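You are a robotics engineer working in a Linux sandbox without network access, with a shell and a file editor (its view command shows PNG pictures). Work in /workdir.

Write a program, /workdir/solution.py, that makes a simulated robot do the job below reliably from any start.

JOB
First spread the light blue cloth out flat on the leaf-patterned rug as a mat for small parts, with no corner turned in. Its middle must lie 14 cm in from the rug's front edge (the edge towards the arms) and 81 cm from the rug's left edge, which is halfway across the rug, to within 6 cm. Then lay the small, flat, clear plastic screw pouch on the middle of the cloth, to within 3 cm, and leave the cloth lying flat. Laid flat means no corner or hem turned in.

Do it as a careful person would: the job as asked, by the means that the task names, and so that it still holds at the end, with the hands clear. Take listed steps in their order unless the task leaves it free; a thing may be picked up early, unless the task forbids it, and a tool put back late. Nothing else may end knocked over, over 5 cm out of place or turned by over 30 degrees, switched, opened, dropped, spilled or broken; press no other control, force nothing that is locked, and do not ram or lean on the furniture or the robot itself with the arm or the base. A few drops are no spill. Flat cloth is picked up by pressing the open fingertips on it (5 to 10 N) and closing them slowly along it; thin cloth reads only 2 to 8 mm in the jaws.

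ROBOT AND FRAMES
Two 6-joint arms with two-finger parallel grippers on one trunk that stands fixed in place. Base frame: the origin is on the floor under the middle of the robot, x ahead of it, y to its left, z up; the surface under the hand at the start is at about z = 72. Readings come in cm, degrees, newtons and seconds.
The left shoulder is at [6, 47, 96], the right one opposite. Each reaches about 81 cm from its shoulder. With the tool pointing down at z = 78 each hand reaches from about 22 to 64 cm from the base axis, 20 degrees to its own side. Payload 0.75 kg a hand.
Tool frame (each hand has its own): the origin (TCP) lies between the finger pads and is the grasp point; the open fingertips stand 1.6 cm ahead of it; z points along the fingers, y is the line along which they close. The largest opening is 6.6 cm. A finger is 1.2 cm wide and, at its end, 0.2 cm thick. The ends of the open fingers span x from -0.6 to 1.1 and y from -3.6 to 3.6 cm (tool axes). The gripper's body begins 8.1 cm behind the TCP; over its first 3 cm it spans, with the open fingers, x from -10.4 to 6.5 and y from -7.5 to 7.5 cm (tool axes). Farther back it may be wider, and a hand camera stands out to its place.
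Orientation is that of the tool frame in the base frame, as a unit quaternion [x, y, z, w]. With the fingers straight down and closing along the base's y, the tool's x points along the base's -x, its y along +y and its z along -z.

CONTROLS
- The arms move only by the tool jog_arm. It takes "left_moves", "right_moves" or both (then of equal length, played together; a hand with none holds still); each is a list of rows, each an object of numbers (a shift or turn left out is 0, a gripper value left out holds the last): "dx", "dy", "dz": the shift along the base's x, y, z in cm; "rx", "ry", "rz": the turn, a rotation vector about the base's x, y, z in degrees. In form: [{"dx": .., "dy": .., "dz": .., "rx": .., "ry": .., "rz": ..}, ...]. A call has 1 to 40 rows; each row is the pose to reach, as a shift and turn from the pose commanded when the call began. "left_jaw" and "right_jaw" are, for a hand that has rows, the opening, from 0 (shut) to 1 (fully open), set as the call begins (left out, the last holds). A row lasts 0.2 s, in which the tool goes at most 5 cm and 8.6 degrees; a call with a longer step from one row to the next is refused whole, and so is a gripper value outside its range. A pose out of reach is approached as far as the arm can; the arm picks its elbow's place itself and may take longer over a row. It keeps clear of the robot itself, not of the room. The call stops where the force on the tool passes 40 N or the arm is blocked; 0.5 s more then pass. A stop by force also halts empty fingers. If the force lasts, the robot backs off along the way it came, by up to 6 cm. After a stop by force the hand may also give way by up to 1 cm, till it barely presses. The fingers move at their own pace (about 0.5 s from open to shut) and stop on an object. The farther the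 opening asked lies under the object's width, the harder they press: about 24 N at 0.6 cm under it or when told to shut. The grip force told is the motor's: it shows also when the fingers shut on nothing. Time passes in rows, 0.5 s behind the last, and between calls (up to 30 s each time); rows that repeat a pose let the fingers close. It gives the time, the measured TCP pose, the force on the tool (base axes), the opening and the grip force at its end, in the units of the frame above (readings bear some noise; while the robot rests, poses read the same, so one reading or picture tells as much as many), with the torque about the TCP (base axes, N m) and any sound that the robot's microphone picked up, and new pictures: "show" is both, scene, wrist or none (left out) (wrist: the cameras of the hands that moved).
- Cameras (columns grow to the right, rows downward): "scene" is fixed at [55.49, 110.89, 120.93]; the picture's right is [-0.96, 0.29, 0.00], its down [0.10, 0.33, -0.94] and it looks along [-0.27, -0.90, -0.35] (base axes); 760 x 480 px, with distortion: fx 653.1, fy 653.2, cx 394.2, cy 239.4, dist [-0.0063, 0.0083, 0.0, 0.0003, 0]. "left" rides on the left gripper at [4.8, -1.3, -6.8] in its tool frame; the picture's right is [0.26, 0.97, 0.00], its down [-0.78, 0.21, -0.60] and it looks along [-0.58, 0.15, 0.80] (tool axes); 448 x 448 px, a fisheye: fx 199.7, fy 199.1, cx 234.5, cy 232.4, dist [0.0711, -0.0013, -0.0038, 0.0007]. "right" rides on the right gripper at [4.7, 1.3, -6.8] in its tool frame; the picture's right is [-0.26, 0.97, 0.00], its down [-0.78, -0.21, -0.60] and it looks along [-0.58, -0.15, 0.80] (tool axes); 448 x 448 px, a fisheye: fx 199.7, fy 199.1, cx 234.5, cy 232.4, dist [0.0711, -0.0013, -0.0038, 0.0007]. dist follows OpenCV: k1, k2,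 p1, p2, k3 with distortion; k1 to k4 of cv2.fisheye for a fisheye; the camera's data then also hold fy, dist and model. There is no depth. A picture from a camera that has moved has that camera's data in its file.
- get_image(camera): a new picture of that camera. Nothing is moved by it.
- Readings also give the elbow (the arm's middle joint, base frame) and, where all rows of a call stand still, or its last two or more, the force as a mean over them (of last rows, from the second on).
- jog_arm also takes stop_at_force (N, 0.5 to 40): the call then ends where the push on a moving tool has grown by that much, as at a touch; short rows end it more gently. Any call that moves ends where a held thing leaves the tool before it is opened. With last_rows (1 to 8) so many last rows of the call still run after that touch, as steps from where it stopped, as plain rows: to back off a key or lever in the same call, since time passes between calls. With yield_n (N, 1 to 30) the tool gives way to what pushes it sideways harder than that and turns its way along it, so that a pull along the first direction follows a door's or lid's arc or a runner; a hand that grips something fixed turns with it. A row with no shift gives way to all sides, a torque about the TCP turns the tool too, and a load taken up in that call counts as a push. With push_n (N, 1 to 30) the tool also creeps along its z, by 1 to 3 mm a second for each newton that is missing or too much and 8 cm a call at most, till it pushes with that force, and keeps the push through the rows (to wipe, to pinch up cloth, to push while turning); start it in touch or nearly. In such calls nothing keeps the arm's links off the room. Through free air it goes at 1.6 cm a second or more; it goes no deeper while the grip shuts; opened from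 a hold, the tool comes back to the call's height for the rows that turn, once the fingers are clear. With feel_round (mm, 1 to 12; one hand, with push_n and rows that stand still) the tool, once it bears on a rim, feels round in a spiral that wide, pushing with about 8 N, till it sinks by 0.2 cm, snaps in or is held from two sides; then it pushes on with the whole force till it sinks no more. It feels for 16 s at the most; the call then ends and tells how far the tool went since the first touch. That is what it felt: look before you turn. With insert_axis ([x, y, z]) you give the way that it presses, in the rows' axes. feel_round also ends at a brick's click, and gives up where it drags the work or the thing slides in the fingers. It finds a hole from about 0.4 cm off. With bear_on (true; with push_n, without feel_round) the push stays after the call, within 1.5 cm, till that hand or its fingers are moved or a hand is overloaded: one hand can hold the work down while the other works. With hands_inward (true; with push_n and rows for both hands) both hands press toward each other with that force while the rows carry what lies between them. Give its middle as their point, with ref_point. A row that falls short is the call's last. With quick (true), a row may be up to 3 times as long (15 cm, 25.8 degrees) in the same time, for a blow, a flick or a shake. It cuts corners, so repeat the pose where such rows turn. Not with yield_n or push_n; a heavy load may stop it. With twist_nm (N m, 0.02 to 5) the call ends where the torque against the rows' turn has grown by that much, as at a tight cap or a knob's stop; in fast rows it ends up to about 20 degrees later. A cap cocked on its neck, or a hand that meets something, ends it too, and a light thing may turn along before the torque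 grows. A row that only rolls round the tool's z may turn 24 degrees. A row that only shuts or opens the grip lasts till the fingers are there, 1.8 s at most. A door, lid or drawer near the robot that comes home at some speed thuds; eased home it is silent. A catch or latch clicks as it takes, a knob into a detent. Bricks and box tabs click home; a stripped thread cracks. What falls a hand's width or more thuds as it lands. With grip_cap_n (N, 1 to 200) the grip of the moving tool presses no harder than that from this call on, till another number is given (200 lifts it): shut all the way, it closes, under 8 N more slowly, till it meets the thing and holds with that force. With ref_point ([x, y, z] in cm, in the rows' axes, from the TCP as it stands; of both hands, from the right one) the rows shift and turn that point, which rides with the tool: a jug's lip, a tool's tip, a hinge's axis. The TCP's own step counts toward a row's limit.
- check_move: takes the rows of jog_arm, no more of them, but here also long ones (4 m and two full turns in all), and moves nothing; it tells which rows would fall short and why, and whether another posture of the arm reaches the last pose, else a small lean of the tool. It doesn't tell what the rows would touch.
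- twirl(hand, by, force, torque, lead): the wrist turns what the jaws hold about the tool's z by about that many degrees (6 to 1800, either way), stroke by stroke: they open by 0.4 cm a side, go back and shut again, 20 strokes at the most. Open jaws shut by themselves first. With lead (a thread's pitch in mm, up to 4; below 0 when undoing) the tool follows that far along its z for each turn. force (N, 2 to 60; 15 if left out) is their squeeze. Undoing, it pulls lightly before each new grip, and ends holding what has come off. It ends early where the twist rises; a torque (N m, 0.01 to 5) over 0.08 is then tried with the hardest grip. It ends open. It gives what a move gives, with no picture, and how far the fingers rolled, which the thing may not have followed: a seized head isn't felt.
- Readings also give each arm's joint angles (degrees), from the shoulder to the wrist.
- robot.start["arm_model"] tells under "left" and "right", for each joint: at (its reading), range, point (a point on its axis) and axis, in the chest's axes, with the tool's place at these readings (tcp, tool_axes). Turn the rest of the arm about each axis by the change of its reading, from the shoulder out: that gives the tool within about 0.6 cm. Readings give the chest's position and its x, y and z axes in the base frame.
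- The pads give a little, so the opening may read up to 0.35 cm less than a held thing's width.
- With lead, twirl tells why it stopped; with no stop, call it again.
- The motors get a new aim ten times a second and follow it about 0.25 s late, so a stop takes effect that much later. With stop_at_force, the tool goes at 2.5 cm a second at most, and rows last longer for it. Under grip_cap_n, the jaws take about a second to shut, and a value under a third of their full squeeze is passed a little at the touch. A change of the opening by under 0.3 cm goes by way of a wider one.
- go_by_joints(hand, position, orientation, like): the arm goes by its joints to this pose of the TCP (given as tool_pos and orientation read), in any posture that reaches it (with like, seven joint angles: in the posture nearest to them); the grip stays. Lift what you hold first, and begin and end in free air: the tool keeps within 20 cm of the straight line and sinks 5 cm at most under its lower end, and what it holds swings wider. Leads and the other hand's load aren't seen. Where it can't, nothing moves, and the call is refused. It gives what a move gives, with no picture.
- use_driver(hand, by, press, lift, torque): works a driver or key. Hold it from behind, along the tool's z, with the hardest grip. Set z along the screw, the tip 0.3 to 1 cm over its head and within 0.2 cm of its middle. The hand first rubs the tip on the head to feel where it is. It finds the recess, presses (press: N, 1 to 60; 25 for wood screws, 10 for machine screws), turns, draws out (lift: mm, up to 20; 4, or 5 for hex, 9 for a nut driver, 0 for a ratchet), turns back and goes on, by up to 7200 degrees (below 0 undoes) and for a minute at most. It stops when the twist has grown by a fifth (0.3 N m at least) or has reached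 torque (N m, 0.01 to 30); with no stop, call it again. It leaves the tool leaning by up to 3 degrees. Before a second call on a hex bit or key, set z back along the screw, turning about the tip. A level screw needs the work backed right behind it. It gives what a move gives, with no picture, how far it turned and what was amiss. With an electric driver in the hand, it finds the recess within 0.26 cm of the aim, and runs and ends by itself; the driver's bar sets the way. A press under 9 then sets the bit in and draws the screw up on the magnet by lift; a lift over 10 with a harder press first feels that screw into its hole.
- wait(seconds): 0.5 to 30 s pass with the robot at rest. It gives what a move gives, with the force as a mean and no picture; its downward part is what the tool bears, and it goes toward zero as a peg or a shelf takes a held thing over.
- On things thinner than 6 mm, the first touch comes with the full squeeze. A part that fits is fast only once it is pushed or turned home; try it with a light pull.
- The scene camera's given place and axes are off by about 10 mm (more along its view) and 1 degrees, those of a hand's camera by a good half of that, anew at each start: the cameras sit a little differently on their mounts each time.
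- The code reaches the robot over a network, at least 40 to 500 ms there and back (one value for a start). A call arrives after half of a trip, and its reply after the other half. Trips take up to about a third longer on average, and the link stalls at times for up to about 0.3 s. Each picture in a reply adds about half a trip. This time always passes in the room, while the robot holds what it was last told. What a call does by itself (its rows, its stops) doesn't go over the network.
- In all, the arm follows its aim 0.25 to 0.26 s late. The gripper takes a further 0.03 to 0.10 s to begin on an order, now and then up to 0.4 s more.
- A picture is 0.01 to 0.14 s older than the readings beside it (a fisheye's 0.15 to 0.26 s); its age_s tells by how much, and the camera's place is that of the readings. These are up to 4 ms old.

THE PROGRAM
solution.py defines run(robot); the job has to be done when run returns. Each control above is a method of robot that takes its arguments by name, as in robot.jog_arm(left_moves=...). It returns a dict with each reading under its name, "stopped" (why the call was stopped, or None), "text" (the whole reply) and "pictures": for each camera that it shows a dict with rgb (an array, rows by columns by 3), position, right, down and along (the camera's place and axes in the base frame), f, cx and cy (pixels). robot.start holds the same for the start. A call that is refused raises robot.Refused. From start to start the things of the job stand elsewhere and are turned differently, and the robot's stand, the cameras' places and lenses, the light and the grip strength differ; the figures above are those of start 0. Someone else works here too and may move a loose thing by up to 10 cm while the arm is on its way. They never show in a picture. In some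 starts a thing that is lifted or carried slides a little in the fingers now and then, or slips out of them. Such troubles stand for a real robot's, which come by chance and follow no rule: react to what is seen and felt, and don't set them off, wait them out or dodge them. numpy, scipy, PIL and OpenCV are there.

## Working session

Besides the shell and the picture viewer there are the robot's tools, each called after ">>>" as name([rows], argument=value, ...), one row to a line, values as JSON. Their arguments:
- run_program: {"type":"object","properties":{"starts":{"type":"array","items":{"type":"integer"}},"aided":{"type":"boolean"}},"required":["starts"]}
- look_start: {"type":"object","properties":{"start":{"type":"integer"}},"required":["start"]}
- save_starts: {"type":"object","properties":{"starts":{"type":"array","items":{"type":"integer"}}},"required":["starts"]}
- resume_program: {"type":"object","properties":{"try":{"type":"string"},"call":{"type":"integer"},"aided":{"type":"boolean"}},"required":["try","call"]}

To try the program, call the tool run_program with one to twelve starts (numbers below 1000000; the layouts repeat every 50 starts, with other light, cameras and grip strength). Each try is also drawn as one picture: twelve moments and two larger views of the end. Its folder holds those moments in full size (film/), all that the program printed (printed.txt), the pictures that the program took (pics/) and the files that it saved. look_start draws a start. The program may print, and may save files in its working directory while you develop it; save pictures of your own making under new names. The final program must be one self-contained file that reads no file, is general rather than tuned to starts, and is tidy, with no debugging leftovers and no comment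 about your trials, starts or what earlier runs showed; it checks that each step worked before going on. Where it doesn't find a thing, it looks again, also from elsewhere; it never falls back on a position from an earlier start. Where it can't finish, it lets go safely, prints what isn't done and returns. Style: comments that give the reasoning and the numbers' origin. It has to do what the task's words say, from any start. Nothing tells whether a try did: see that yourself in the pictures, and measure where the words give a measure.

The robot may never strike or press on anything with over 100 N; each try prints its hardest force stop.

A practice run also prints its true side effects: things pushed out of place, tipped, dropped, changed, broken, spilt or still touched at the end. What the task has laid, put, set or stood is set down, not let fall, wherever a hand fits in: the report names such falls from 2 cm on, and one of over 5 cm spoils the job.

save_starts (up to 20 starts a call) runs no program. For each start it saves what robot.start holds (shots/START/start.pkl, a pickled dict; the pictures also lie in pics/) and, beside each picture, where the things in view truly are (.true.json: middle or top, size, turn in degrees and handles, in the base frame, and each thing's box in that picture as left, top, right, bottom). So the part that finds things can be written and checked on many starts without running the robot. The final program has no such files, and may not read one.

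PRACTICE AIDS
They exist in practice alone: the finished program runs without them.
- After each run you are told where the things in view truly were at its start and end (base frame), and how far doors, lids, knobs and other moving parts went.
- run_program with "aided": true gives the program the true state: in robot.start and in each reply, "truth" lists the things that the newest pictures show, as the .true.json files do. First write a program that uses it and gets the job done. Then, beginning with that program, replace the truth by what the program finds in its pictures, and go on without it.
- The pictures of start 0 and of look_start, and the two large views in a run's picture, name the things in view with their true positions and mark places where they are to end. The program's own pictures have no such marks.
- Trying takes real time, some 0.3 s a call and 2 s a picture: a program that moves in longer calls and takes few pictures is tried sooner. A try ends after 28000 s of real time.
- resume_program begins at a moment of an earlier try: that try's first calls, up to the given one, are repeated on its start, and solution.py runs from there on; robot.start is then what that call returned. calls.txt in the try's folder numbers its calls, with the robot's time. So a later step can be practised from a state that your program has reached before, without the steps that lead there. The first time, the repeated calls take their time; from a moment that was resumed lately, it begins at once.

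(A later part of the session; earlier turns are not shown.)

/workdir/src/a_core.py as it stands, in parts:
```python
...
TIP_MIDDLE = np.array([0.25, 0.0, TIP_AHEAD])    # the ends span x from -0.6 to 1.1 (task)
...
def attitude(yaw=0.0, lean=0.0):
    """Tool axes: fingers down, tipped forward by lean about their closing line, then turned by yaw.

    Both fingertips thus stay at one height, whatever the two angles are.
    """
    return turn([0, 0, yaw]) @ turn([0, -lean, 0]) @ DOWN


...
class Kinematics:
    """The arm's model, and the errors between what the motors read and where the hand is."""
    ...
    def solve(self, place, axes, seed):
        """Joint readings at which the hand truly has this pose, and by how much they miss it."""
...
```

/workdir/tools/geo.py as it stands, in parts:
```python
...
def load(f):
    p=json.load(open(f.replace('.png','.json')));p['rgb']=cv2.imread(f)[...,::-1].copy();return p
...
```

```bash
cd /workdir && tail -60 runs/021_start1/log.txt
```

```text
    t=180 n=2 tips=[ 59.87 -29.55  72.77] low=72.68 lean=10 roll=0.4 yaw=15 lag=[-0.19 -0.04  0.7 ] F=[-7.7 -2.9 10.1] w=0.0 j=6/48  
    t=181 n=2 tips=[ 59.91 -29.54  72.74] low=72.65 lean=10 roll=0.4 yaw=15 lag=[-0.15 -0.03  1.07] F=[-17.   -5.3  13.4] w=0.0 j=6/48  
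    t=182 n=2 tips=[ 60.07 -29.51  72.73] low=72.63 lean=11 roll=0.3 yaw=15 lag=[ 0.   -0.01  1.45] F=[-10.9  -3.7  16.4] w=0.0 j=6/47  
    t=193 n=47 tips=[ 73.01 -37.33  73.07] low=72.72 lean=40 roll=0.3 yaw=15 lag=[0.1  0.7  1.55] F=[-8.3  1.4 13.6] w=0.0 j=24/18  
    t=197 n=14 tips=[ 73.36 -37.88  74.02] low=73.67 lean=40 roll=0.2 yaw=15 lag=[-1.29  0.01 -3.39] F=[ 8.2  0.8 -8.9] w=0.0 j=24/19  
    t=198 n=3 tips=[ 73.58 -37.87  74.55] low=74.19 lean=40 roll=0.1 yaw=15 lag=[-1.26 -0.   -3.6 ] F=[-2.5  0.9 -8.5] w=0.0 j=24/19  
    t=200 n=7 tips=[ 64.84 -38.06  78.29] low=77.94 lean=39 roll=0.7 yaw=15 lag=[-0.68 -0.22 -2.09] F=[17.7  0.3 -9.2] w=0.0 j=37/11  
    t=203 n=8 tips=[ 63.2  -30.37  92.4 ] low=92.23 lean=18 roll=-0.1 yaw=0 lag=[-0.11 -0.24 -0.01] F=[-25.8 -10.   -4.7] w=6.61 j=-0/67 {'jaw': 6.6} 
    shot 21 TRUE cloth [68.2, -28.1, 72.5] top 72.8 sides [14.5 14.7 14.8 14.5] z [72.8 72.5 72.5 72.7] TRUE bag [29.5, -55.0, 72.2] yaw 67.0 tilt 0
SEEN [ 68.43 -30.36] 223 0.2 [0.29 0.83 0.7  1.02]
    t=207 n=15 tips=[ 33.32 -54.46  86.37] low=86.37 lean=0 roll=0.4 yaw=0 lag=[-0.03  0.11 -0.02] F=[14.2 -3.3 -5.5] w=6.61 j=6/52 {'jaw': 6.6} 
    shot 22 TRUE cloth [68.2, -28.1, 72.5] top 72.8 sides [14.5 14.7 14.8 14.5] z [72.8 72.5 72.5 72.7] TRUE bag [29.5, -55.0, 72.2] yaw 67.0 tilt 0
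pouch {'middle': array([ 28.9 , -56.12]), 'yaw': 65.43283, 'length': 5.4204698, 'width': 4.887778, 'misfit': 0.26730776}
    t=212 n=14 tips=[ 29.05 -56.15  76.31] low=76.18 lean=14 roll=-0.2 yaw=66 lag=[ 0.19 -0.04  0.84] F=[ 3.6 -1.2  7.1] w=6.61 j=34/30 {'jaw': 6.6} 
    shot 23 TRUE cloth [68.2, -28.1, 72.5] top 72.8 sides [14.5 14.7 14.8 14.5] z [72.8 72.5 72.5 72.7] TRUE bag [33.8, -62.8, 72.2] yaw 65.0 tilt 0
close {'middle': array([ 33.07, -64.11]), 'yaw': 63.434982, 'length': 5.4560094, 'width': 4.8299065, 'misfit': 0.23431563}
    t=214 n=4 tips=[ 28.36 -55.79  80.16] low=80.01 lean=16 roll=2.1 yaw=66 lag=[-0.59  0.29 -0.24] F=[ -0.3   2.1 -11.8] w=6.61 j=29/41  
    t=217 n=11 tips=[ 32.9  -54.58  86.35] low=86.34 lean=1 roll=0.5 yaw=0 lag=[-0.47 -0.   -0.05] F=[-7.1  0.2 -6. ] w=6.61 j=6/52 {'jaw': 6.6} 
    shot 24 TRUE cloth [68.2, -28.1, 72.5] top 72.8 sides [14.5 14.7 14.8 14.5] z [72.8 72.5 72.5 72.7] TRUE bag [33.8, -62.8, 72.2] yaw 65.0 tilt 0
pouch {'middle': array([ 33.05, -64.12]), 'yaw': 63.434906, 'length': 5.3218374, 'width': 4.7404633, 'misfit': 0.3376994}
    t=223 n=21 tips=[ 32.63 -63.95  76.19] low=75.89 lean=33 roll=-0.5 yaw=-117 lag=[-0.42  0.21  0.65] F=[-9.6  3.   7.1] w=6.61 j=-38/47 {'jaw': 6.6} 
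    shot 25 TRUE cloth [68.2, -28.1, 72.5] top 72.8 sides [14.5 14.7 14.8 14.5] z [72.8 72.5 72.5 72.7] TRUE bag [33.8, -62.8, 72.2] yaw 65.0 tilt 0
close {'middle': array([ 33.06, -63.99]), 'yaw': 63.434906, 'length': 5.321846, 'width': 4.8299065, 'misfit': 0.30806017}
    t=225 n=5 tips=[ 32.55 -63.91  74.32] low=74.03 lean=32 roll=-0.7 yaw=-117 lag=[-0.54  0.19  0.73] F=[-9.1  3.6  7.7] w=6.61 j=-40/45  
    t=226 n=3 tips=[ 33.27 -64.02  74.17] low=73.88 lean=32 roll=-0.3 yaw=-116 lag=[-0.33  0.17  0.58] F=[-11.9   2.1   5.6] w=6.61 j=-40/45  
    t=228 n=4 tips=[ 33.06 -63.99  73.04] low=72.74 lean=32 roll=-0.8 yaw=-117 lag=[-0.55  0.17  0.65] F=[-9.3  1.9  8.3] w=6.61 j=-41/44  
    t=229 n=2 tips=[ 33.1  -63.99  72.78] low=72.49 lean=32 roll=-0.7 yaw=-117 lag=[-0.52  0.16  0.62] F=[-7.4  1.8  7.6] w=6.61 j=-41/44  
    t=230 n=2 tips=[ 33.11 -64.01  72.69] low=72.40 lean=32 roll=-0.8 yaw=-116 lag=[-0.51  0.14  0.66] F=[-7.7  3.9  7.6] w=6.61 j=-42/44  
    t=231 n=2 tips=[ 33.11 -64.01  72.56] low=72.27 lean=32 roll=-0.8 yaw=-116 lag=[-0.51  0.14  0.66] F=[-8.8  2.8  8.3] w=6.61 j=-42/43  
    t=232 n=2 tips=[ 33.15 -64.01  72.4 ] low=72.10 lean=32 roll=-0.8 yaw=-116 lag=[-0.47  0.14  0.63] F=[-9.1  3.1  8.3] w=6.61 j=-42/43  
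    t=234 n=2 tips=[ 33.21 -64.01  72.31] low=72.02 lean=32 roll=-0.7 yaw=-116 lag=[-0.42  0.13  0.68] F=[-8.4  2.9  9.6] w=6.6 j=-42/43  
    t=235 n=2 tips=[ 33.23 -64.02  72.29] low=72.00 lean=32 roll=-0.6 yaw=-117 lag=[-0.4   0.12  0.79] F=[-9.5  3.5 11.6] w=6.55 j=-42/43  
    shot 26 TRUE cloth [68.2, -28.1, 72.5] top 72.8 sides [14.5 14.7 14.8 14.5] z [72.8 72.5 72.5 72.7] TRUE bag [33.8, -62.8, 72.2] yaw 65.0 tilt 0
close {'middle': array([ 33.12, -63.94]), 'yaw': 63.433685, 'length': 5.232406, 'width': 4.9193444, 'misfit': 0.486938}
    t=238 n=6 tips=[ 33.4  -64.14  72.27] low=71.97 lean=32 roll=-0.3 yaw=-116 lag=[-0.25  0.    0.76] F=[-3.   2.4 11.6] w=4.75 j=-42/43 {'jaw': 0.0, 'grip_cap_n': 12.0} 
    t=241 n=7 tips=[ 34.16 -64.25  73.24] low=72.96 lean=32 roll=1.4 yaw=-116 lag=[-1.06  0.23 -0.47] F=[-1.4 -0.2 -9. ] w=4.76 j=-42/43  
    t=242 n=2 tips=[ 34.4  -64.31  73.51] low=73.22 lean=32 roll=2.1 yaw=-116 lag=[-1.05  0.21 -0.53] F=[  0.3  -0.1 -10. ] w=4.76 j=-42/43  
    t=244 n=8 tips=[ 39.41 -58.78  74.07] low=73.77 lean=33 roll=-1.5 yaw=-84 lag=[-0.66 -0.1  -0.47] F=[ 11.8  -0.7 -10.6] w=4.76 j=-53/38  
    t=247 n=8 tips=[ 44.86 -53.18  73.92] low=73.63 lean=32 roll=-1.8 yaw=-51 lag=[-0.88 -0.15 -0.62] F=[ 4.7  0.8 -9.7] w=4.76 j=-70/27  
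    t=249 n=8 tips=[ 50.83 -47.22  74.92] low=74.62 lean=33 roll=-0.3 yaw=-18 lag=[-0.64  0.09  0.33] F=[-11.6   0.9   7.9] w=4.76 j=-96/12  
    t=252 n=8 tips=[ 54.29 -43.68  74.84] low=74.54 lean=33 roll=0.0 yaw=2 lag=[-0.05  0.   -0.15] F=[-1.8 -1.   2. ] w=4.76 j=-119/1  out of reach
    t=254 n=3 tips=[ 54.   -43.68  74.18] low=73.89 lean=32 roll=-0.0 yaw=2 lag=[-0.31 -0.01 -0.2 ] F=[-6.3 -1.4  6.2] w=4.76 j=-119/1  
    t=255 n=3 tips=[ 53.79 -43.7   73.42] low=73.13 lean=32 roll=-0.2 yaw=2 lag=[-0.54 -0.06 -0.37] F=[-10.2  -1.3  10. ] w=4.76 j=-127/1  
    t=256 n=2 tips=[ 53.84 -43.51  73.  ] low=72.71 lean=32 roll=0.1 yaw=2 lag=[-0.54  0.03 -0.4 ] F=[-8.8 -2.1  7.6] w=4.76 j=-144/2  
    t=257 n=2 tips=[ 53.89 -43.42  72.93] low=72.64 lean=32 roll=0.2 yaw=3 lag=[-0.5   0.05 -0.19] F=[-9.8 -0.6  8.4] w=4.76 j=-154/2  
    t=258 n=2 tips=[ 53.92 -43.42  72.65] low=72.35 lean=33 roll=0.3 yaw=3 lag=[-0.47 -0.02 -0.18] F=[-12.    0.9  12.3] w=4.76 j=-162/3  
    t=260 n=2 tips=[ 53.91 -43.38  72.59] low=72.29 lean=32 roll=0.4 yaw=3 lag=[-0.48  0.02 -0.24] F=[-8.9  0.   6.3] w=5.15 j=-164/3 {'jaw': 5.2} 
    t=261 n=2 tips=[ 53.95 -43.4   72.53] low=72.23 lean=33 roll=0.4 yaw=3 lag=[-0.44 -0.02 -0.3 ] F=[-6.3  0.2  8. ] w=5.55 j=-164/3 {'jaw': 5.6} 
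    t=262 n=2 tips=[ 53.97 -43.34  72.54] low=72.24 lean=33 roll=0.5 yaw=3 lag=[-0.42  0.03 -0.29] F=[-8.4  0.8  6.2] w=5.93 j=-165/3 {'jaw': 6.0} 
    shot 27 TRUE cloth [68.2, -28.1, 72.5] top 72.8 sides [14.5 14.7 14.8 14.5] z [72.8 72.5 72.5 72.7] TRUE bag [54.2, -41.6, 72.5] yaw -176.0 tilt 5
    t=265 n=9 tips=[ 54.78 -43.29  74.13] low=73.82 lean=35 roll=0.7 yaw=3 lag=[-1.14 -0.05 -2.32] F=[ 1.3  2.4 -9.6] w=5.93 j=-166/3  
    t=266 n=3 tips=[ 55.02 -43.25  74.73] low=74.42 lean=35 roll=0.8 yaw=3 lag=[-1.13 -0.03 -2.29] F=[ 3.1  1.5 -8.8] w=5.93 j=-168/3  
    t=268 n=3 tips=[ 54.42 -43.54  78.46] low=78.16 lean=33 roll=1.3 yaw=3 lag=[-0.54 -0.3  -1.9 ] F=[ 12.2   0.  -10.6] w=5.93 j=-166/-6  
    t=271 n=11 tips=[ 54.28 -43.55  78.38] low=78.08 lean=33 roll=0.3 yaw=5 lag=[-0.01  0.07 -0.07] F=[ -2.8 -15.8  -2.8] w=6.6 j=-166/-6 {'jaw': 6.6} out of reach
    shot 28 TRUE cloth [68.2, -28.1, 72.5] top 72.8 sides [14.5 14.7 14.8 14.5] z [72.8 72.5 72.5 72.7] TRUE bag [54.2, -41.6, 72.5] yaw -176.0 tilt 5
pouch {'middle': array([ 54.37, -43.4 ]), 'yaw': 1.3639297, 'length': 6.305352, 'width': 5.2223277, 'misfit': 1.1276798}
    t=273 n=2 tips=[ 53.42 -43.57  78.39] low=78.11 lean=30 roll=0.4 yaw=5 lag=[-0.79 -0.03 -1.97] F=[  2.3 -10.  -14.2] w=6.6 j=-168/-9  
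    t=275 n=10 tips=[ 47.86 -44.7   83.23] low=83.03 lean=21 roll=1.0 yaw=4 lag=[-0.14 -0.03 -0.18] F=[-5.9  0.2  2.6] w=6.6 j=-170/-26  out of reach
    t=277 n=6 tips=[ 42.77 -45.91  83.85] low=83.75 lean=11 roll=1.6 yaw=3 lag=[-0.1   0.   -0.11] F=[-2.6 -0.3  4.3] w=6.6 j=-171/-38  out of reach
    t=280 n=6 tips=[ 39.53 -46.33  82.21] low=82.20 lean=3 roll=2.2 yaw=3 lag=[-0.07  0.   -0.07] F=[-0.6  0.   5.3] w=6.6 j=-171/-45  out of reach
```

```bash
cd /workdir && cat > tools/t36.py <<'E'
import sys,re,glob
for f in sorted(glob.glob(f'runs/{sys.argv[1]}*/log.txt')):
    ph='survey'; out={}
    for l in open(f):
        if l.startswith('pull True'): ph='drag'
        elif l.startswith('pull False'): ph='slide'
        elif l.startswith('square'): ph='sq'
        elif l.startswith('pat '): ph='pat'
        elif l.startswith('pouch'): ph='pouch'
        m=re.search(r'lean=(\d+).* j=(-?\d+)/(-?\d+)',l)
        if m:
            a,b=int(m[2]),int(m[3]); o=out.setdefault(ph,[0,999])
            if abs(a)>abs(o[0]): o[0]=a
            o[1]=min(o[1],b)
    print(f.split('/')[1],out)
E
python3 tools/t36.py 021; python3 tools/t36.py 020
cat > tools/t37.py <<'E'
import pickle,numpy as np
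exec(open('src/a_core.py').read())
s=pickle.load(open('shots/0/start.pkl','rb'))
m=Kinematics(s,'right'); print(m.limits, m.shoulder, m.at)
for z in (73,76,80):
  row=[]
  for d in range(20,72,5):
    r=[]
    for lean in (0,10,20,30,38):
        ax=attitude(0,lean); tips=np.r_[m.shoulder[:2]+[d,0],z]
        j,e=m.solve(tips-ax@TIP_MIDDLE,ax,np.array([0,20,90,0,60,0.]))
        r.append(f'{j[4]:4.0f}' if e<0.05 else '   -')
    print(z,d,*r)
E
python3 tools/t37.py
```

```text
021_start0 {'survey': [-16, 27], 'sq': [14, 48], 'drag': [-88, 12], 'pat': [-5, 10], 'slide': [45, 11], 'pouch': [-46, 18]}
021_start1 {'survey': [-23, 22], 'sq': [19, 53], 'drag': [-69, 17], 'pat': [6, 13], 'slide': [37, 11], 'pouch': [-171, -45]}
021_start12 {'survey': [-28, 18], 'sq': [18, 41], 'drag': [-122, 9], 'pat': [3, 28], 'pouch': [22, 21]}
021_start13 {'survey': [25, 29], 'sq': [12, 54], 'drag': [-76, 18], 'pat': [-8, 14], 'slide': [29, 13], 'pouch': [112, 10]}
021_start24 {'survey': [-42, 15], 'sq': [19, 39], 'drag': [-34, 24], 'pat': [-4, 24], 'pouch': [-20, 15]}
021_start26 {'survey': [-40, 15], 'sq': [19, 38], 'drag': [-37, 21], 'pat': [-5, 21], 'pouch': [-6, 8]}
021_start3 {'survey': [-40, 16], 'sq': [20, 36], 'drag': [-37, 20], 'pat': [-3, 14], 'pouch': [-13, 23]}
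021_start32 {'survey': [-15, 29], 'sq': [12, 51], 'drag': [-76, 16], 'pat': [-6, 12], 'slide': [37, 10], 'pouch': [57, 15]}
020_start1 {}
020_start13 {}
020_start16 {}
020_start17 {}
020_start18 {}
020_start22 {}
020_start24 {}
020_start3 {}
[[-175.  175.]
 [-104.   70.]
 [   2.  178.]
 [-175.  175.]
 [-105.  126.]
 [-175.  175.]] [  5.9806 -47.0012  96.    ] [ 1.918e+01  5.610e+00  9.962e+01 -6.000e-02  7.538e+01  1.909e+01]
73 20   14   -2  -22  -47  -73
73 25   20    5  -13  -34  -54
73 30   26   11   -6  -25  -42
73 35   33   17    1  -17  -32
73 40   39   24    8  -10  -24
73 45   46   30   14   -3  -17
73 50   54   38   21    4  -10
73 55   64   46   29   12   -2
73 60    -   57   38   20    6
73 65    -    -   50   30   15
73 70    -    -    -    -   27
76 20   23    8   -9  -32  -58
76 25   27   13   -3  -23  -42
76 30   32   18    2  -16  -33
76 35   37   23    7  -10  -25
76 40   43   28   13   -4  -19
76 45   50   35   19    2  -12
76 50   58   41   25    8   -5
76 55   67   49   32   15    2
76 60    -   60   41   23    9
76 65    -    -   53   33   18
76 70    -    -    -   48   29
80 20   34   23    9   -7  -27
80 25   37   24   10   -7  -24
80 30   40   27   12   -4  -20
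80 35   44   31   16   -1  -15
80 40   49   35   20    4  -10
80 45   55   40   25    9   -5
80 50   63   47   31   14    1
80 55   72   54   37   20    7
80 60   92   65   46   28   14
80 65    -    -   57   37   22
80 70    -    -    -   52   33
```

```bash
cd /workdir && for s in 24 26 3 12; do echo == $s; grep -A16 '^square' runs/021_start$s/log.txt | cut -c1-210 | grep -v '^    shot' | head -19; done; cat tools/sum.py
```

```text
== 24
square [ 26.05 -22.46] 6.119321620760706 139.3628621194384
    t=49 n=14 tips=[ 26.16 -22.41  76.02] low=75.89 lean=14 roll=-0.1 yaw=-0 lag=[0.09 0.05 0.32] F=[0.7 0.8 5.9] w=0.0 j=13/50 {'jaw': 0.0} 
    t=50 n=5 tips=[ 26.12 -22.46  74.45] low=74.32 lean=14 roll=0.1 yaw=-0 lag=[0.04 0.01 0.44] F=[3.9 3.9 6.2] w=0.0 j=14/48  
    t=52 n=4 tips=[ 26.03 -22.49  72.99] low=72.86 lean=14 roll=0.0 yaw=-0 lag=[-0.06 -0.01  0.4 ] F=[ 0.7 -0.9  6.3] w=0.0 j=15/45  
    t=53 n=2 tips=[ 26.01 -22.52  72.81] low=72.68 lean=14 roll=0.0 yaw=-0 lag=[-0.08 -0.03  0.4 ] F=[1.1 0.3 5.6] w=0.0 j=15/45  
    t=54 n=2 tips=[ 25.98 -22.51  72.63] low=72.50 lean=14 roll=0.0 yaw=-0 lag=[-0.1  -0.02  0.35] F=[0.  0.2 6.6] w=0.0 j=15/45  
    t=55 n=2 tips=[ 25.99 -22.51  72.51] low=72.37 lean=14 roll=0.0 yaw=-0 lag=[-0.09 -0.02  0.35] F=[0.3 0.2 5.8] w=0.0 j=15/45  
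    t=56 n=2 tips=[ 25.98 -22.54  72.4 ] low=72.27 lean=14 roll=0.0 yaw=-0 lag=[-0.11 -0.05  0.38] F=[-0.7 -0.1  7.7] w=0.0 j=15/44  
    t=56 n=2 tips=[ 25.99 -22.53  72.39] low=72.26 lean=14 roll=0.1 yaw=-0 lag=[-0.1  -0.04  0.49] F=[-0.2 -2.1 10.3] w=0.0 j=15/44  
    t=61 n=19 tips=[ 22.08 -22.36  72.38] low=72.25 lean=14 roll=0.7 yaw=-1 lag=[-0.01  0.02  0.  ] F=[ 0.2  0.4 10.5] w=0.0 j=18/39  out of reach
    t=63 n=9 tips=[ 22.97 -21.33  74.27] low=74.16 lean=12 roll=3.4 yaw=-0 lag=[-0.53 -0.54 -1.04] F=[ 5.7  7.7 -8. ] w=0.0 j=19/40  
    t=65 n=4 tips=[ 22.42 -22.15  79.18] low=79.05 lean=13 roll=1.8 yaw=-0 lag=[-0.51 -0.77 -1.21] F=[ 0.  -1.9 -9.9] w=0.0 j=15/50  
    t=67 n=9 tips=[ 36.92 -26.96  90.68] low=90.66 lean=3 roll=-1.5 yaw=0 lag=[-0.41 -0.19 -1.69] F=[-3.1 -0.6 -9.4] w=6.6 j=-0/71 {'jaw': 6.6} 
SEEN [ 29.8  -27.21] 220 0.5 [0.73 0.87 1.   0.24]
pull True [ 38.14 -32.85] 1.5 42 [ 60.85 -46.61] [-34.08 -65.49] [-24.08 -55.49] [0.0, 0.0, 0.0, 0.0, 0.0, 0.0, 0.0, 4.75, 14.25, 14.25, 14.25, 14.25, 4.75, 4.75]
    t=76 n=12 tips=[ 35.95 -31.54  75.73] low=75.60 lean=14 roll=-0.1 yaw=-24 lag=[-0.2  -0.03  0.03] F=[3.8 3.1 6. ] w=2.21 j=-28/29 {'jaw': 2.2} 
== 26
square [ 25.24 -22.2 ] 6.235575565093933 138.70033784681877
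    t=56 n=14 tips=[ 25.5  -22.17  75.94] low=75.80 lean=15 roll=0.2 yaw=-0 lag=[0.25 0.02 0.24] F=[2.8 1.2 5.7] w=0.02 j=14/48 {'jaw': 0.0} 
    t=58 n=5 tips=[ 25.44 -22.19  74.38] low=74.25 lean=15 roll=0.2 yaw=-0 lag=[0.19 0.01 0.28] F=[2.  1.1 6.3] w=0.02 j=15/45  
    t=60 n=4 tips=[ 25.3  -22.3   73.02] low=72.88 lean=15 roll=-0.1 yaw=-0 lag=[ 0.06 -0.09  0.26] F=[-0.5 -1.9  6. ] w=0.02 j=15/44  
    t=62 n=2 tips=[ 25.29 -22.32  72.8 ] low=72.66 lean=15 roll=-0.1 yaw=-0 lag=[ 0.05 -0.11  0.23] F=[-0.3 -1.3  4.9] w=0.02 j=15/43  
    t=63 n=2 tips=[ 25.27 -22.32  72.65] low=72.51 lean=15 roll=-0.1 yaw=-0 lag=[ 0.03 -0.1   0.21] F=[-0.5 -1.   5.7] w=0.02 j=15/43  
    t=64 n=2 tips=[ 25.29 -22.34  72.56] low=72.42 lean=15 roll=-0.1 yaw=-0 lag=[ 0.05 -0.12  0.25] F=[-1.  -1.5  4.9] w=0.02 j=16/43  
    t=65 n=2 tips=[ 25.27 -22.32  72.42] low=72.28 lean=15 roll=-0.1 yaw=-0 lag=[ 0.03 -0.1   0.24] F=[-0.3 -2.2  5.2] w=0.02 j=16/42  
    t=67 n=2 tips=[ 25.27 -22.34  72.35] low=72.21 lean=15 roll=-0.1 yaw=-0 lag=[ 0.03 -0.12  0.31] F=[-1.7 -0.5  8.1] w=0.02 j=16/42  
    t=68 n=2 tips=[ 25.28 -22.31  72.33] low=72.19 lean=15 roll=0.0 yaw=-0 lag=[ 0.04 -0.09  0.42] F=[-2.3 -3.1 10.8] w=0.02 j=16/42  
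    t=73 n=19 tips=[ 21.77 -22.05  72.31] low=72.17 lean=14 roll=0.7 yaw=-0 lag=[-0.01  0.    0.  ] F=[ 0.7 -0.4 10.4] w=0.02 j=19/38  out of reach
    t=76 n=9 tips=[ 22.76 -20.97  74.29] low=74.17 lean=12 roll=3.5 yaw=-0 lag=[-0.43 -0.55 -1.03] F=[  6.    6.  -10.1] w=0.02 j=19/38  
    t=77 n=4 tips=[ 22.18 -21.64  79.11] low=78.98 lean=13 roll=2.1 yaw=0 lag=[-0.54 -0.63 -1.3 ] F=[-1.2 -1.5 -9.6] w=0.02 j=15/48  
    t=80 n=9 tips=[ 36.04 -26.87  90.88] low=90.86 lean=3 roll=-1.3 yaw=0 lag=[-0.46 -0.25 -1.53] F=[ 0.8  1.4 -8.3] w=6.59 j=0/68 {'jaw': 6.6} 
SEEN [ 29.36 -27.05] 221 0.3 [0.75 0.89 0.97 0.23]
pull True [ 37.73 -32.7 ] 1.3 41 [ 60.26 -46.46] [-34.02 -62.8 ] [-24.02 -52.8 ] [0.0, 0.0, 0.0, 0.0, 0.0, 0.0, 0.0, 0.0, 9.5, 14.25, 14.25, 9.5, 4.75, 0.0]
== 3
square [ 25.12 -22.69] 6.1471050461184245 138.74009619010465
    t=52 n=14 tips=[ 25.33 -22.71  76.13] low=76.00 lean=14 roll=0.0 yaw=-0 lag=[ 0.19 -0.02  0.44] F=[3.5 2.6 6.5] w=0.0 j=16/46 {'jaw': 0.0} 
    t=54 n=5 tips=[ 25.2  -22.77  74.34] low=74.20 lean=14 roll=-0.2 yaw=0 lag=[ 0.09 -0.08  0.43] F=[-0.2 -0.5  6. ] w=0.0 j=16/44  
    t=55 n=4 tips=[ 25.1  -22.87  72.97] low=72.83 lean=15 roll=-0.3 yaw=0 lag=[ 0.01 -0.19  0.35] F=[-3.7 -3.6  6.8] w=0.0 j=17/42  
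    t=56 n=2 tips=[ 25.06 -22.86  72.81] low=72.67 lean=15 roll=-0.3 yaw=0 lag=[-0.02 -0.18  0.35] F=[-2.8 -2.6  7. ] w=0.0 j=17/42  
    t=57 n=2 tips=[ 25.1  -22.85  72.68] low=72.54 lean=15 roll=-0.2 yaw=0 lag=[ 0.02 -0.17  0.35] F=[-2.5 -1.5  5.9] w=0.0 j=17/41  
    t=58 n=2 tips=[ 25.09 -22.85  72.63] low=72.49 lean=15 roll=-0.2 yaw=0 lag=[ 0.01 -0.17  0.43] F=[-1.  -1.7  6.9] w=0.0 j=17/41  
    t=60 n=2 tips=[ 25.07 -22.84  72.44] low=72.30 lean=15 roll=-0.2 yaw=0 lag=[-0.01 -0.16  0.38] F=[-2.3 -1.9  7.1] w=0.0 j=17/41  
    t=61 n=2 tips=[ 25.06 -22.85  72.37] low=72.23 lean=15 roll=-0.1 yaw=0 lag=[-0.02 -0.17  0.44] F=[-1.4 -1.8  7.1] w=0.0 j=17/41  
    t=62 n=2 tips=[ 25.08 -22.82  72.29] low=72.15 lean=15 roll=-0.1 yaw=0 lag=[-0.   -0.15  0.49] F=[-1.2 -1.9  9.8] w=0.0 j=17/41  
    t=63 n=2 tips=[ 25.09 -22.81  72.28] low=72.14 lean=15 roll=-0.1 yaw=0 lag=[ 0.01 -0.14  0.62] F=[-2.4 -3.4 11.7] w=0.0 j=17/41  
    t=67 n=19 tips=[ 21.7  -22.51  72.28] low=72.15 lean=14 roll=0.4 yaw=0 lag=[-0.01 -0.01  0.01] F=[-0.2  0.3 10.2] w=0.0 j=20/36  out of reach
    t=70 n=9 tips=[ 22.63 -21.48  74.08] low=73.97 lean=12 roll=2.9 yaw=-0 lag=[-0.5  -0.61 -1.19] F=[  3.7   4.7 -10.7] w=0.0 j=20/36  
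    t=71 n=3 tips=[ 22.78 -21.17  74.56] low=74.45 lean=12 roll=3.7 yaw=0 lag=[-0.53 -0.52 -1.15] F=[  4.3   6.2 -10. ] w=0.0 j=20/36  
    t=72 n=4 tips=[ 22.18 -21.95  79.1 ] low=78.98 lean=13 roll=1.7 yaw=-0 lag=[-0.57 -0.72 -1.33] F=[ -1.2  -1.1 -10.6] w=0.0 j=17/46  
    t=75 n=9 tips=[ 36.02 -27.4   90.84] low=90.81 lean=3 roll=-1.6 yaw=-0 lag=[-0.35 -0.25 -1.59] F=[ 2.9  2.1 -7. ] w=6.58 j=2/67 {'jaw': 6.6} 
== 12
square [ 30.86 -22.47] 6.201590403595047 138.03721753037635
    t=54 n=14 tips=[ 30.99 -22.54  75.95] low=75.81 lean=14 roll=0.1 yaw=-0 lag=[ 0.1  -0.08  0.25] F=[2.2 1.4 5.2] w=0.0 j=12/54 {'jaw': 0.0} 
    t=56 n=5 tips=[ 30.85 -22.55  74.49] low=74.35 lean=14 roll=0.0 yaw=-0 lag=[-0.02 -0.08  0.4 ] F=[-0.7 -2.4  4.4] w=0.0 j=13/52  
    t=58 n=4 tips=[ 30.77 -22.64  72.97] low=72.83 lean=14 roll=-0.1 yaw=-0 lag=[-0.09 -0.17  0.33] F=[-1.6 -2.5  6.6] w=0.0 j=13/50  
    t=59 n=2 tips=[ 30.67 -22.66  72.72] low=72.58 lean=15 roll=-0.1 yaw=-0 lag=[-0.19 -0.18  0.24] F=[-5.9 -3.8  6.1] w=0.0 j=13/49  
    t=60 n=2 tips=[ 30.55 -22.68  72.52] low=72.38 lean=15 roll=-0.2 yaw=0 lag=[-0.3 -0.2  0.2] F=[-5.7 -5.2  6.9] w=0.0 j=13/49  
    t=62 n=2 tips=[ 30.55 -22.71  72.44] low=72.30 lean=15 roll=-0.3 yaw=-0 lag=[-0.3  -0.22  0.28] F=[-7.2 -5.8  6.5] w=0.0 j=13/49  
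    t=63 n=2 tips=[ 30.59 -22.68  72.33] low=72.19 lean=15 roll=-0.2 yaw=-0 lag=[-0.26 -0.2   0.33] F=[-7.5 -5.8  7.9] w=0.0 j=14/49  
    t=64 n=2 tips=[ 30.63 -22.66  72.32] low=72.18 lean=15 roll=-0.1 yaw=-0 lag=[-0.22 -0.18  0.48] F=[-5.9 -4.5  9.1] w=0.0 j=14/49  
    t=65 n=2 tips=[ 30.71 -22.59  72.31] low=72.17 lean=15 roll=0.0 yaw=-0 lag=[-0.14 -0.12  0.63] F=[-6.5 -4.9 13.3] w=0.0 j=14/49  
    t=70 n=19 tips=[ 25.23 -22.38  72.3 ] low=72.16 lean=14 roll=0.8 yaw=-0 lag=[0.56 0.27 0.62] F=[11.   6.5 10.8] w=0.0 j=18/42  
    t=72 n=9 tips=[ 25.83 -21.66  74.02] low=73.90 lean=12 roll=2.9 yaw=0 lag=[-0.4  -0.52 -0.76] F=[ 7.3  5.  -8.9] w=0.0 j=17/41  
    t=74 n=3 tips=[ 26.08 -21.42  74.53] low=74.42 lean=12 roll=3.4 yaw=0 lag=[-0.39 -0.52 -0.77] F=[  6.6   5.3 -10.3] w=0.0 j=17/41  
    t=76 n=4 tips=[ 25.64 -21.94  79.25] low=79.14 lean=12 roll=2.4 yaw=-0 lag=[-0.42 -0.49 -1.14] F=[  0.   -1.2 -11.5] w=0.0 j=14/50  
    t=78 n=9 tips=[ 41.81 -26.97  92.15] low=92.15 lean=1 roll=-0.2 yaw=-0 lag=[-0.29 -0.02 -0.24] F=[-5.7 -3.1 -2.2] w=6.61 j=1/73 {'jaw': 6.6} 
    t=81 n=4 tips=[ 37.34 -25.53  91.53] low=91.52 lean=1 roll=-0.8 yaw=0 lag=[-0.01  0.03 -0.87] F=[15.1 10.  -0.6] w=6.61 j=1/70 {'jaw': 6.6} 
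import re,sys,glob,numpy as np
for d in sorted(sum([glob.glob(f'runs/{a}*') for a in sys.argv[1:]],[])):
    L=open(d+'/log.txt').read().split('\n'); C=[];B=[];ev=[];T=0;FM=0
    for l in L:
        m=re.search(r'TRUE cloth \[(.*?)\] top (\S+) sides \[(.*?)\]',l)
        if m: C.append((np.array(m.group(1).split(','),float),float(m.group(2)),np.array(m.group(3).split(),float)))
        m=re.search(r'TRUE bag \[(.*?)\]',l)
        if m: B.append(np.array(m.group(1).split(','),float))
        m=re.match(r'\s+t=(\d+)',l)
        if m: T=int(m.group(1))
        if l.startswith('pull True'): ev.append('D')
        if l.startswith('pull False') and 'None' not in l: ev.append('S')
        if l.startswith('square'): ev.append('Q')
        if l.startswith('pat'): ev.append('p' if 'None' not in l else 'p!')
        if l.startswith('lost'): ev.append('LOST')
        if l.startswith('pouch'): ev.append('o')
        if l.startswith('close None'): ev.append('x')
        if l.startswith('SEEN'): ev.append('('+l.split(']')[1].split()[1]+')')
        if 'grip_cap_n' in l: ev.append('G'+re.search(r' w=(\S+)',l).group(1))
        if 'stopped in' in l: ev.append('SLIP' if 'left the tool' in l else 'STOP')
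        if 'out of reach' in l: ev.append('SHORT')
        m=re.search(r'F=\[(.*?)\]',l)
        if m: FM=max(FM,np.linalg.norm(np.array(m.group(1).split(),float)))
        if 'TEXT' in l: ev.append('TEXT')
        if 'Traceback' in l: ev.append('CRASH')
    cal=[l for l in L if l.startswith('cal')]; cal=' '.join(cal[0].split()[1:3])+' %.2f'%float(cal[0].split()[3]) if cal else ''
    pr=open(d+'/printed.txt').read().strip().split('\n')[0][:110]; pr='Done' if pr.startswith('Done') else pr
    if C:
        goal=C[0][0][:2]+[26.5,-12.1]; c=C[-1]
        print(d[5:],f't{T} F{FM:.0f} cal {cal} | cloth {np.round(c[0][:2]-goal,1)} top {c[1]} min {c[2].min()} | bag {np.linalg.norm(B[-1][:2]-c[0][:2]):.1f} z{B[-1][2]} |',' '.join(ev),'|',pr)
    else: print(d[5:],f't{T} cal {cal} |',' '.join(ev),'|',pr)
```

```bash
cd /workdir && cat src/b_calib.py src/c_rug.py src/d_cloth.py src/e_pouch.py
```

```text
# ---------------------------------------------------------------- calibration

def pattern_marks(view, sheet):
    """Marks of the rug's pattern in a view: places on the sheet, descriptors and rays."""
    colours, seen = view.sample(sheet.points)
    # Brightness relative to the surroundings does not change with the arm's shadow.
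    level = np.log(colours[..., :2].mean(-1) + 8)
    weight = seen.astype(np.float32)
    around = cv2.GaussianBlur(level * weight, (0, 0), 12) / (cv2.GaussianBlur(weight, (0, 0), 12) + 1e-6)
    grey = np.clip(128 + 200 * (level - around) * weight, 0, 255).astype(np.uint8)
    # At a flat angle of sight the pattern is smeared and upright things pass for pattern.
    steep = np.linalg.norm(sheet.points[..., :2] - view.place[:2], axis=-1) < 3 * (view.place[2] - sheet.z)
    sift = cv2.SIFT_create(nfeatures=900, contrastThreshold=0.02)
    keys = sift.detect(grey, cv2.erode((seen & steep).astype(np.uint8), np.ones((11, 11))))
    keys = [cv2.KeyPoint(*pt, size, 0, 0, octave) for pt, size, octave in {(k.pt, k.size, k.octave) for k in keys}]
    if len(keys) < 10:
        return None
    keys, descriptors = sift.compute(grey, keys)
    places = sheet.place([k.pt for k in keys])
    return places, descriptors, view.rays(view.project(np.c_[places, np.full(len(places), sheet.z)]))


def pattern_pairs(views, sheet, reach):
    """(view, view, rays, rays) of marks seen twice, at most reach cm apart by the present model."""
    marks, pairs = [pattern_marks(view, sheet) for view in views], []
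    for i, one in enumerate(marks):
        for j, other in enumerate(marks[:i]):
            if one is None or other is None:
                continue
            matches = cv2.BFMatcher(crossCheck=True).match(one[1], other[1])
            a, b = np.array([(m.queryIdx, m.trainIdx) for m in matches]).T
            near = np.linalg.norm(one[0][a] - other[0][b], axis=1) < reach
            a, b = a[near], b[near]
            if len(a) < 10:
                continue
            warp, agree = cv2.estimateAffine2D(one[0][a].astype(np.float32), other[0][b].astype(np.float32),
                                               ransacReprojThreshold=0.3)
            if warp is not None and agree.sum() >= 10:
                keep = np.flatnonzero(agree)
                keep = keep[::1 + len(keep) // 40]
                pairs.append((i, j, one[2][a[keep]], other[2][b[keep]]))
    return pairs


def tip_corner(view, sign):
    """In the tool's frame: the corner of a fingertip that stands out farthest in the picture."""
    return TIP_MIDDLE + [TIP_HALF_WIDTH, sign * (view.opening / 2 + 0.1), 0]


def find_tip(view, sign):
    """Pixel of that corner, where the black finger stands against something lighter; else None."""
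    corner = tip_corner(view, sign)
    guess, body, across = view.tool_pixels([corner, corner + [-0.5, sign * 0.5, -2.5], corner + [1, 0, 0]])
    outward = (across - guess) / np.linalg.norm(across - guess) + (guess - body) / np.linalg.norm(guess - body)
    half, zoom = 30, 4           # 30 px are three times the mount's stated error
    patch = cv2.getRectSubPix(view.rgb.max(-1), (2 * half, 2 * half), tuple(map(float, guess)))
    patch = cv2.resize(cv2.GaussianBlur(patch.astype(np.float32), (0, 0), 0.7), None, fx=zoom, fy=zoom)
    dark, light = np.percentile(patch, [4, 50])
    if light < 1.7 * dark + 10:
        return None
    _, parts, stats, _ = cv2.connectedComponentsWithStats((patch < dark + 0.45 * (light - dark)).astype(np.uint8))
    rows, columns = np.nonzero(parts == 1 + np.argmax(stats[1:, cv2.CC_STAT_AREA]))
    offsets = (np.c_[columns, rows] + 0.5) / zoom - half
    best = offsets[np.argmax(offsets @ outward)]
    return guess + best if np.abs(best).max() < half - 3 else None


def fit_errors(model, views, pairs, tips):
    """Fit the arm's errors so that all views agree on the rug's plane and on the fingertips.

    Returns the median disagreement in pixels.
    """
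    def misses(errors):
        poses, out = [view.pose(errors) for view in views], []
        for i, j, *both in pairs:
            spots, blur = [], 0
            for (place, axes), rays in zip((poses[i], poses[j]), both):
                rays = rays @ axes.T
                fall = np.maximum(-rays[:, 2], 0.1)
                length = (place[2] - RUG_Z) / fall
                spots.append(place[:2] + rays[:, :2] * length[:, None])
                blur = blur + length / np.sqrt(fall) / views[i].focal[0]
            out.append(((spots[0] - spots[1]) / blur[:, None]).ravel())
        # A fingertip counts for many marks, as nothing else ties the camera to the fingers as well.
        out += [4 * (view.tool_pixels(tip_corner(view, sign), errors) - pixel) for view, sign, pixel in tips]
        return np.concatenate(out)

    def cost(errors):
        miss = misses(errors)
        # The root of a soft absolute value, so that false matches pull little.
        return np.r_[miss / (1 + miss * miss / 4) ** 0.25, 3 * errors / model.SPREAD]

    model.errors = least_squares(cost, model.errors, x_scale=model.SPREAD, max_nfev=25).x
    for view in views:
        view.update()
    return float(np.median(np.abs(misses(model.errors))))


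# ---------------------------------------------------------------- the rug

class Edge:
    """The rug's front edge: a point on it, and the ways along it to the left and into the rug."""

    def __init__(self, points):
        slope, offset = np.polyfit(points[:, 1], points[:, 0], 1)
        self.origin = np.array([offset, 0.0])
        self.left = np.array([slope, 1.0]) / math.hypot(slope, 1)
        self.inward = np.array([self.left[1], -self.left[0]])

    def place(self, along, inward):
        return self.origin + np.multiply.outer(along, self.left) + np.multiply.outer(inward, self.inward)

    def along(self, xy):
        return (np.asarray(xy)[..., :2] - self.origin) @ self.left

    def depth(self, xy):
        return (np.asarray(xy)[..., :2] - self.origin) @ self.inward

    def height(self, xy):
        return RUG_Z if self.depth(xy) > 0 else BENCH_Z


def find_edge(views):
    """The longest straight line where the white bench gives way to the dark rug; None if none."""
    points = []
    for view in views:
        sheet = Sheet((20, view.place[1] - 40), (85, view.place[1] + 40), RUG_Z, 0.2)
        colours, seen = view.sample(sheet.points)
        # In blue the cloth is about as bright as the bench, and the rug darkest.
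        level = np.log(cv2.blur(colours[..., 2], (5, 1)) + 8)
        seen = cv2.erode(seen.astype(np.uint8), np.ones((11, 5))) > 0
        step = (level[:-4] - level[4:]) * seen[2:-2]
        for column in range(0, step.shape[1], 5):
            row = np.argmax(step[:, column])
            if step[row, column] > 0.6:      # a shadow's edge is far softer than that over 0.8 cm
                points.append(sheet.points[row + 2, column, :2])
    if len(points) < 20:
        return None
    points, best, random = np.array(points), None, np.random.default_rng(0)
    for _ in range(300):
        two = points[random.choice(len(points), 2, replace=False)]
        run = np.abs(two[0] - two[1])
        if run[1] > max(8, 2 * run[0]):
            near = np.abs(Edge(two).depth(points)) < 0.6
            if best is None or near.sum() > best.sum():
                best = near
    return Edge(points[best]) if best is not None and best.sum() >= 20 else None


def find_rug_end(view, edge, sign):
    """How far along the front edge its dark hem ends, to the left (1) or right (-1); else None."""
    along = edge.along(view.place) + sign * np.arange(10, 90, 0.2)
    inward = np.arange(-3.0, 1.6, 0.15)
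    xy = edge.place(*np.meshgrid(along, inward, indexing='ij'))
    colours, seen = view.sample(np.dstack([xy, np.full(xy.shape[:2], RUG_Z)]))
    blue, seen = colours[..., 2], seen.all(1)
    hem = blue[:, inward > -1].min(1) < 0.65 * (blue[:, inward < -1.2].max(1) + 1)
    for k in range(25, len(along) - 8):
        # Five cm of hem, then a stretch of bare bench, all in plain sight.
        if seen[k - 25:k + 8].all() and hem[k - 25:k].all() and not hem[k:k + 8].any():
            return float(along[k])
    return None


# ---------------------------------------------------------------- seeing the cloth

CLOTH_SIDE, CLOTH_THICKNESS = 14.7, 0.2      # as measured in pictures and by touch
CLOTH_BLUE = 0.17        # its blueness is 0.3 or more; the bench's under 0.1, the rug's under 0


def blueness(colours):
    return (colours[..., 2] - colours[..., 0]) / (colours[..., 2] + colours[..., 0] + 10)


class Cloth:
    """The cloth's outline on the table, with its corners in counterclockwise order."""

    def __init__(self, outline, whole):
        self.outline, self.whole = outline.astype(np.float32), whole
        moments = cv2.moments(self.outline)
        self.area = moments['m00']
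        self.middle = np.array([moments['m10'], moments['m01']]) / self.area
        box = cv2.boxPoints(cv2.minAreaRect(self.outline))
        box = box[np.argsort([bearing(corner - self.middle) for corner in box])]
        self.corners = np.array([outline[np.argmax(outline @ (corner - box.mean(0)))] for corner in box])
        # A ripple or a flap shortens a side; a turned-in corner also leaves its rectangle's corner bare.
        self.shortfall = CLOTH_SIDE - np.linalg.norm(np.roll(self.corners, -1, 0) - self.corners, axis=1).min()
        self.bare = np.array([-self.inside(corner) for corner in box])

    def inside(self, xy):
        """How far this place lies inside the outline; below 0 outside it."""
        return cv2.pointPolygonTest(self.outline, tuple(map(float, xy)), True)

    def still_there(self, view, xy, z):
        """Whether, round xy, this view shows blue where the outline says; a 2 cm shift spoils that."""
        sheet = Sheet(xy - 7, xy + 7, z, 0.2)
        colours, seen = view.sample(sheet.points)
        expected = cv2.fillPoly(np.zeros(seen.shape, np.uint8), [sheet.pixel(self.outline).round().astype(np.int32)], 1)
        agree = (blueness(colours) > CLOTH_BLUE) == (expected > 0)
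        note('agree', agree[seen].mean())
        return agree[seen].sum() > 0.8 * seen.sum()


def find_cloth(view, z, near=None):
    """The light blue patch of a cloth's size in this view, taken to lie at height z; else None."""
    middle, span = (view.place[:2], 45) if near is None else (near, 24)
    sheet = Sheet(middle - span, middle + span, z, 0.1)
    colours, seen = view.sample(sheet.points)
    blue = blueness(cv2.GaussianBlur(colours, (0, 0), 1.5))
    mask = cv2.morphologyEx(((blue > CLOTH_BLUE) & seen).astype(np.uint8), cv2.MORPH_OPEN, np.ones((3, 3)))
    count, parts, stats, _ = cv2.connectedComponentsWithStats(mask)
    # Blur widens that patch on a dark ground and narrows it on a light one: the true hem is where
    # the excess of blue has come half of its way.
    excess, rim = cv2.GaussianBlur(colours[..., 2] - colours[..., 0], (0, 0), 1), np.ones((7, 7))
    past_half = 2 * excess > cv2.dilate(excess, rim, iterations=2) + cv2.erode(excess, rim, iterations=2)
    best, best_score = None, 0
    for part in range(1, count):
        area = stats[part, cv2.CC_STAT_AREA] * sheet.cell ** 2
        if not 40 < area < 400:
            continue
        patch = (parts == part).astype(np.uint8)
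        sharp = (cv2.erode(patch, rim) | cv2.dilate(patch, rim) & past_half).astype(np.uint8)
        outline = max(cv2.findContours(sharp, cv2.RETR_EXTERNAL, cv2.CHAIN_APPROX_NONE)[0], key=len)
        cloth = Cloth(sheet.place(outline[:, 0]), bool(seen[cv2.dilate(patch, np.ones((5, 5))) > 0].all()))
        # Other blue things on the bench are a deeper blue, or broken up by labels and prints.
        plain = area > 0.8 * cloth.area and np.median(blue[patch > 0]) < 0.55
        score = area * np.median(colours[patch > 0, 1])
        if plain and score > best_score:
            best, best_score = cloth, score
    return best


# ---------------------------------------------------------------- seeing the pouch

POUCH_LENGTH, POUCH_WIDTH, POUCH_THICKNESS = 5.6, 4.8, 0.5     # as measured in pictures
POUCH_RADIUS = math.hypot(POUCH_LENGTH, POUCH_WIDTH) / 2


class Pouch:
    """A rectangle round a patch of film: its middle, its two sides, the bearing of the longer."""

    def __init__(self, outline):
        outline = outline.astype(np.float32)
        box = cv2.boxPoints(cv2.minAreaRect(outline))
        short, long = sorted((box[1] - box[0], box[2] - box[1]), key=np.linalg.norm)
        self.middle, self.yaw = box.mean(0).astype(float), wrap(bearing(long), 180)
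        self.length, self.width = np.linalg.norm(long), np.linalg.norm(short)
        fill = cv2.contourArea(outline) / max(self.length * self.width, 1e-6)
        self.misfit = (abs(self.length - POUCH_LENGTH) + abs(self.width - POUCH_WIDTH)
                       + 10 * max(0.85 - fill, 0))


def bench_white(views, edge):
    """The bench's colour before the rug in this light, as the logarithms of red, green and blue."""
    levels = []
    for view in views:
        xy = edge.place(*np.meshgrid(edge.along(view.place) + np.arange(-20, 20, 0.3), np.arange(-12, -2, 0.3)))
        colours, seen = view.sample(np.dstack([xy, np.full(xy.shape[:2], BENCH_Z)]))
        levels.append(np.log(colours[seen & (colours.max(-1) < 245) & (blueness(colours) < 0.1)] + 4))
    levels = np.concatenate(levels)
    return np.median(levels[:, 0]) + np.median(levels - levels[:, :1], axis=0)


def find_pouch(view, middle, span, z, white, misfit=1.5):
    """The patch of film within span cm of middle that has the pouch's shape to misfit cm; else None."""
    sheet = Sheet(middle - span, middle + span, z + POUCH_THICKNESS / 2, 0.1)
    colours, seen = view.sample(sheet.points)
    colours = cv2.GaussianBlur(colours, (0, 0), 1.5)
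    red, green, blue = np.moveaxis(np.log(colours + 4) - white, -1, 0)
    # On any ground the film is a cool grey: against red, its green is at least 7 % and its blue
    # 8 to 26 % above the bench's, which no shadow changes. The rug is darker and has less blue
    # than the bench; the cloth has 80 % more. The limits lie halfway between.
    film = (green - red > 0.033) & (blue - red > 0.04) & (blue - red < 0.5) & (green > -1.1)
    mask = (film & seen & (colours.max(-1) < 245)).astype(np.uint8)
    # The opening takes off the thin seam of that colour which blur puts round the cloth.
    mask = cv2.morphologyEx(mask, cv2.MORPH_OPEN, cv2.getStructuringElement(cv2.MORPH_ELLIPSE, (9, 9)))
    found = [Pouch(sheet.place(outline[:, 0])) for outline in
             cv2.findContours(mask, cv2.RETR_EXTERNAL, cv2.CHAIN_APPROX_NONE)[0] if len(outline) > 100]
    return min((pouch for pouch in found if pouch.misfit < misfit), key=lambda pouch: pouch.misfit, default=None)
```

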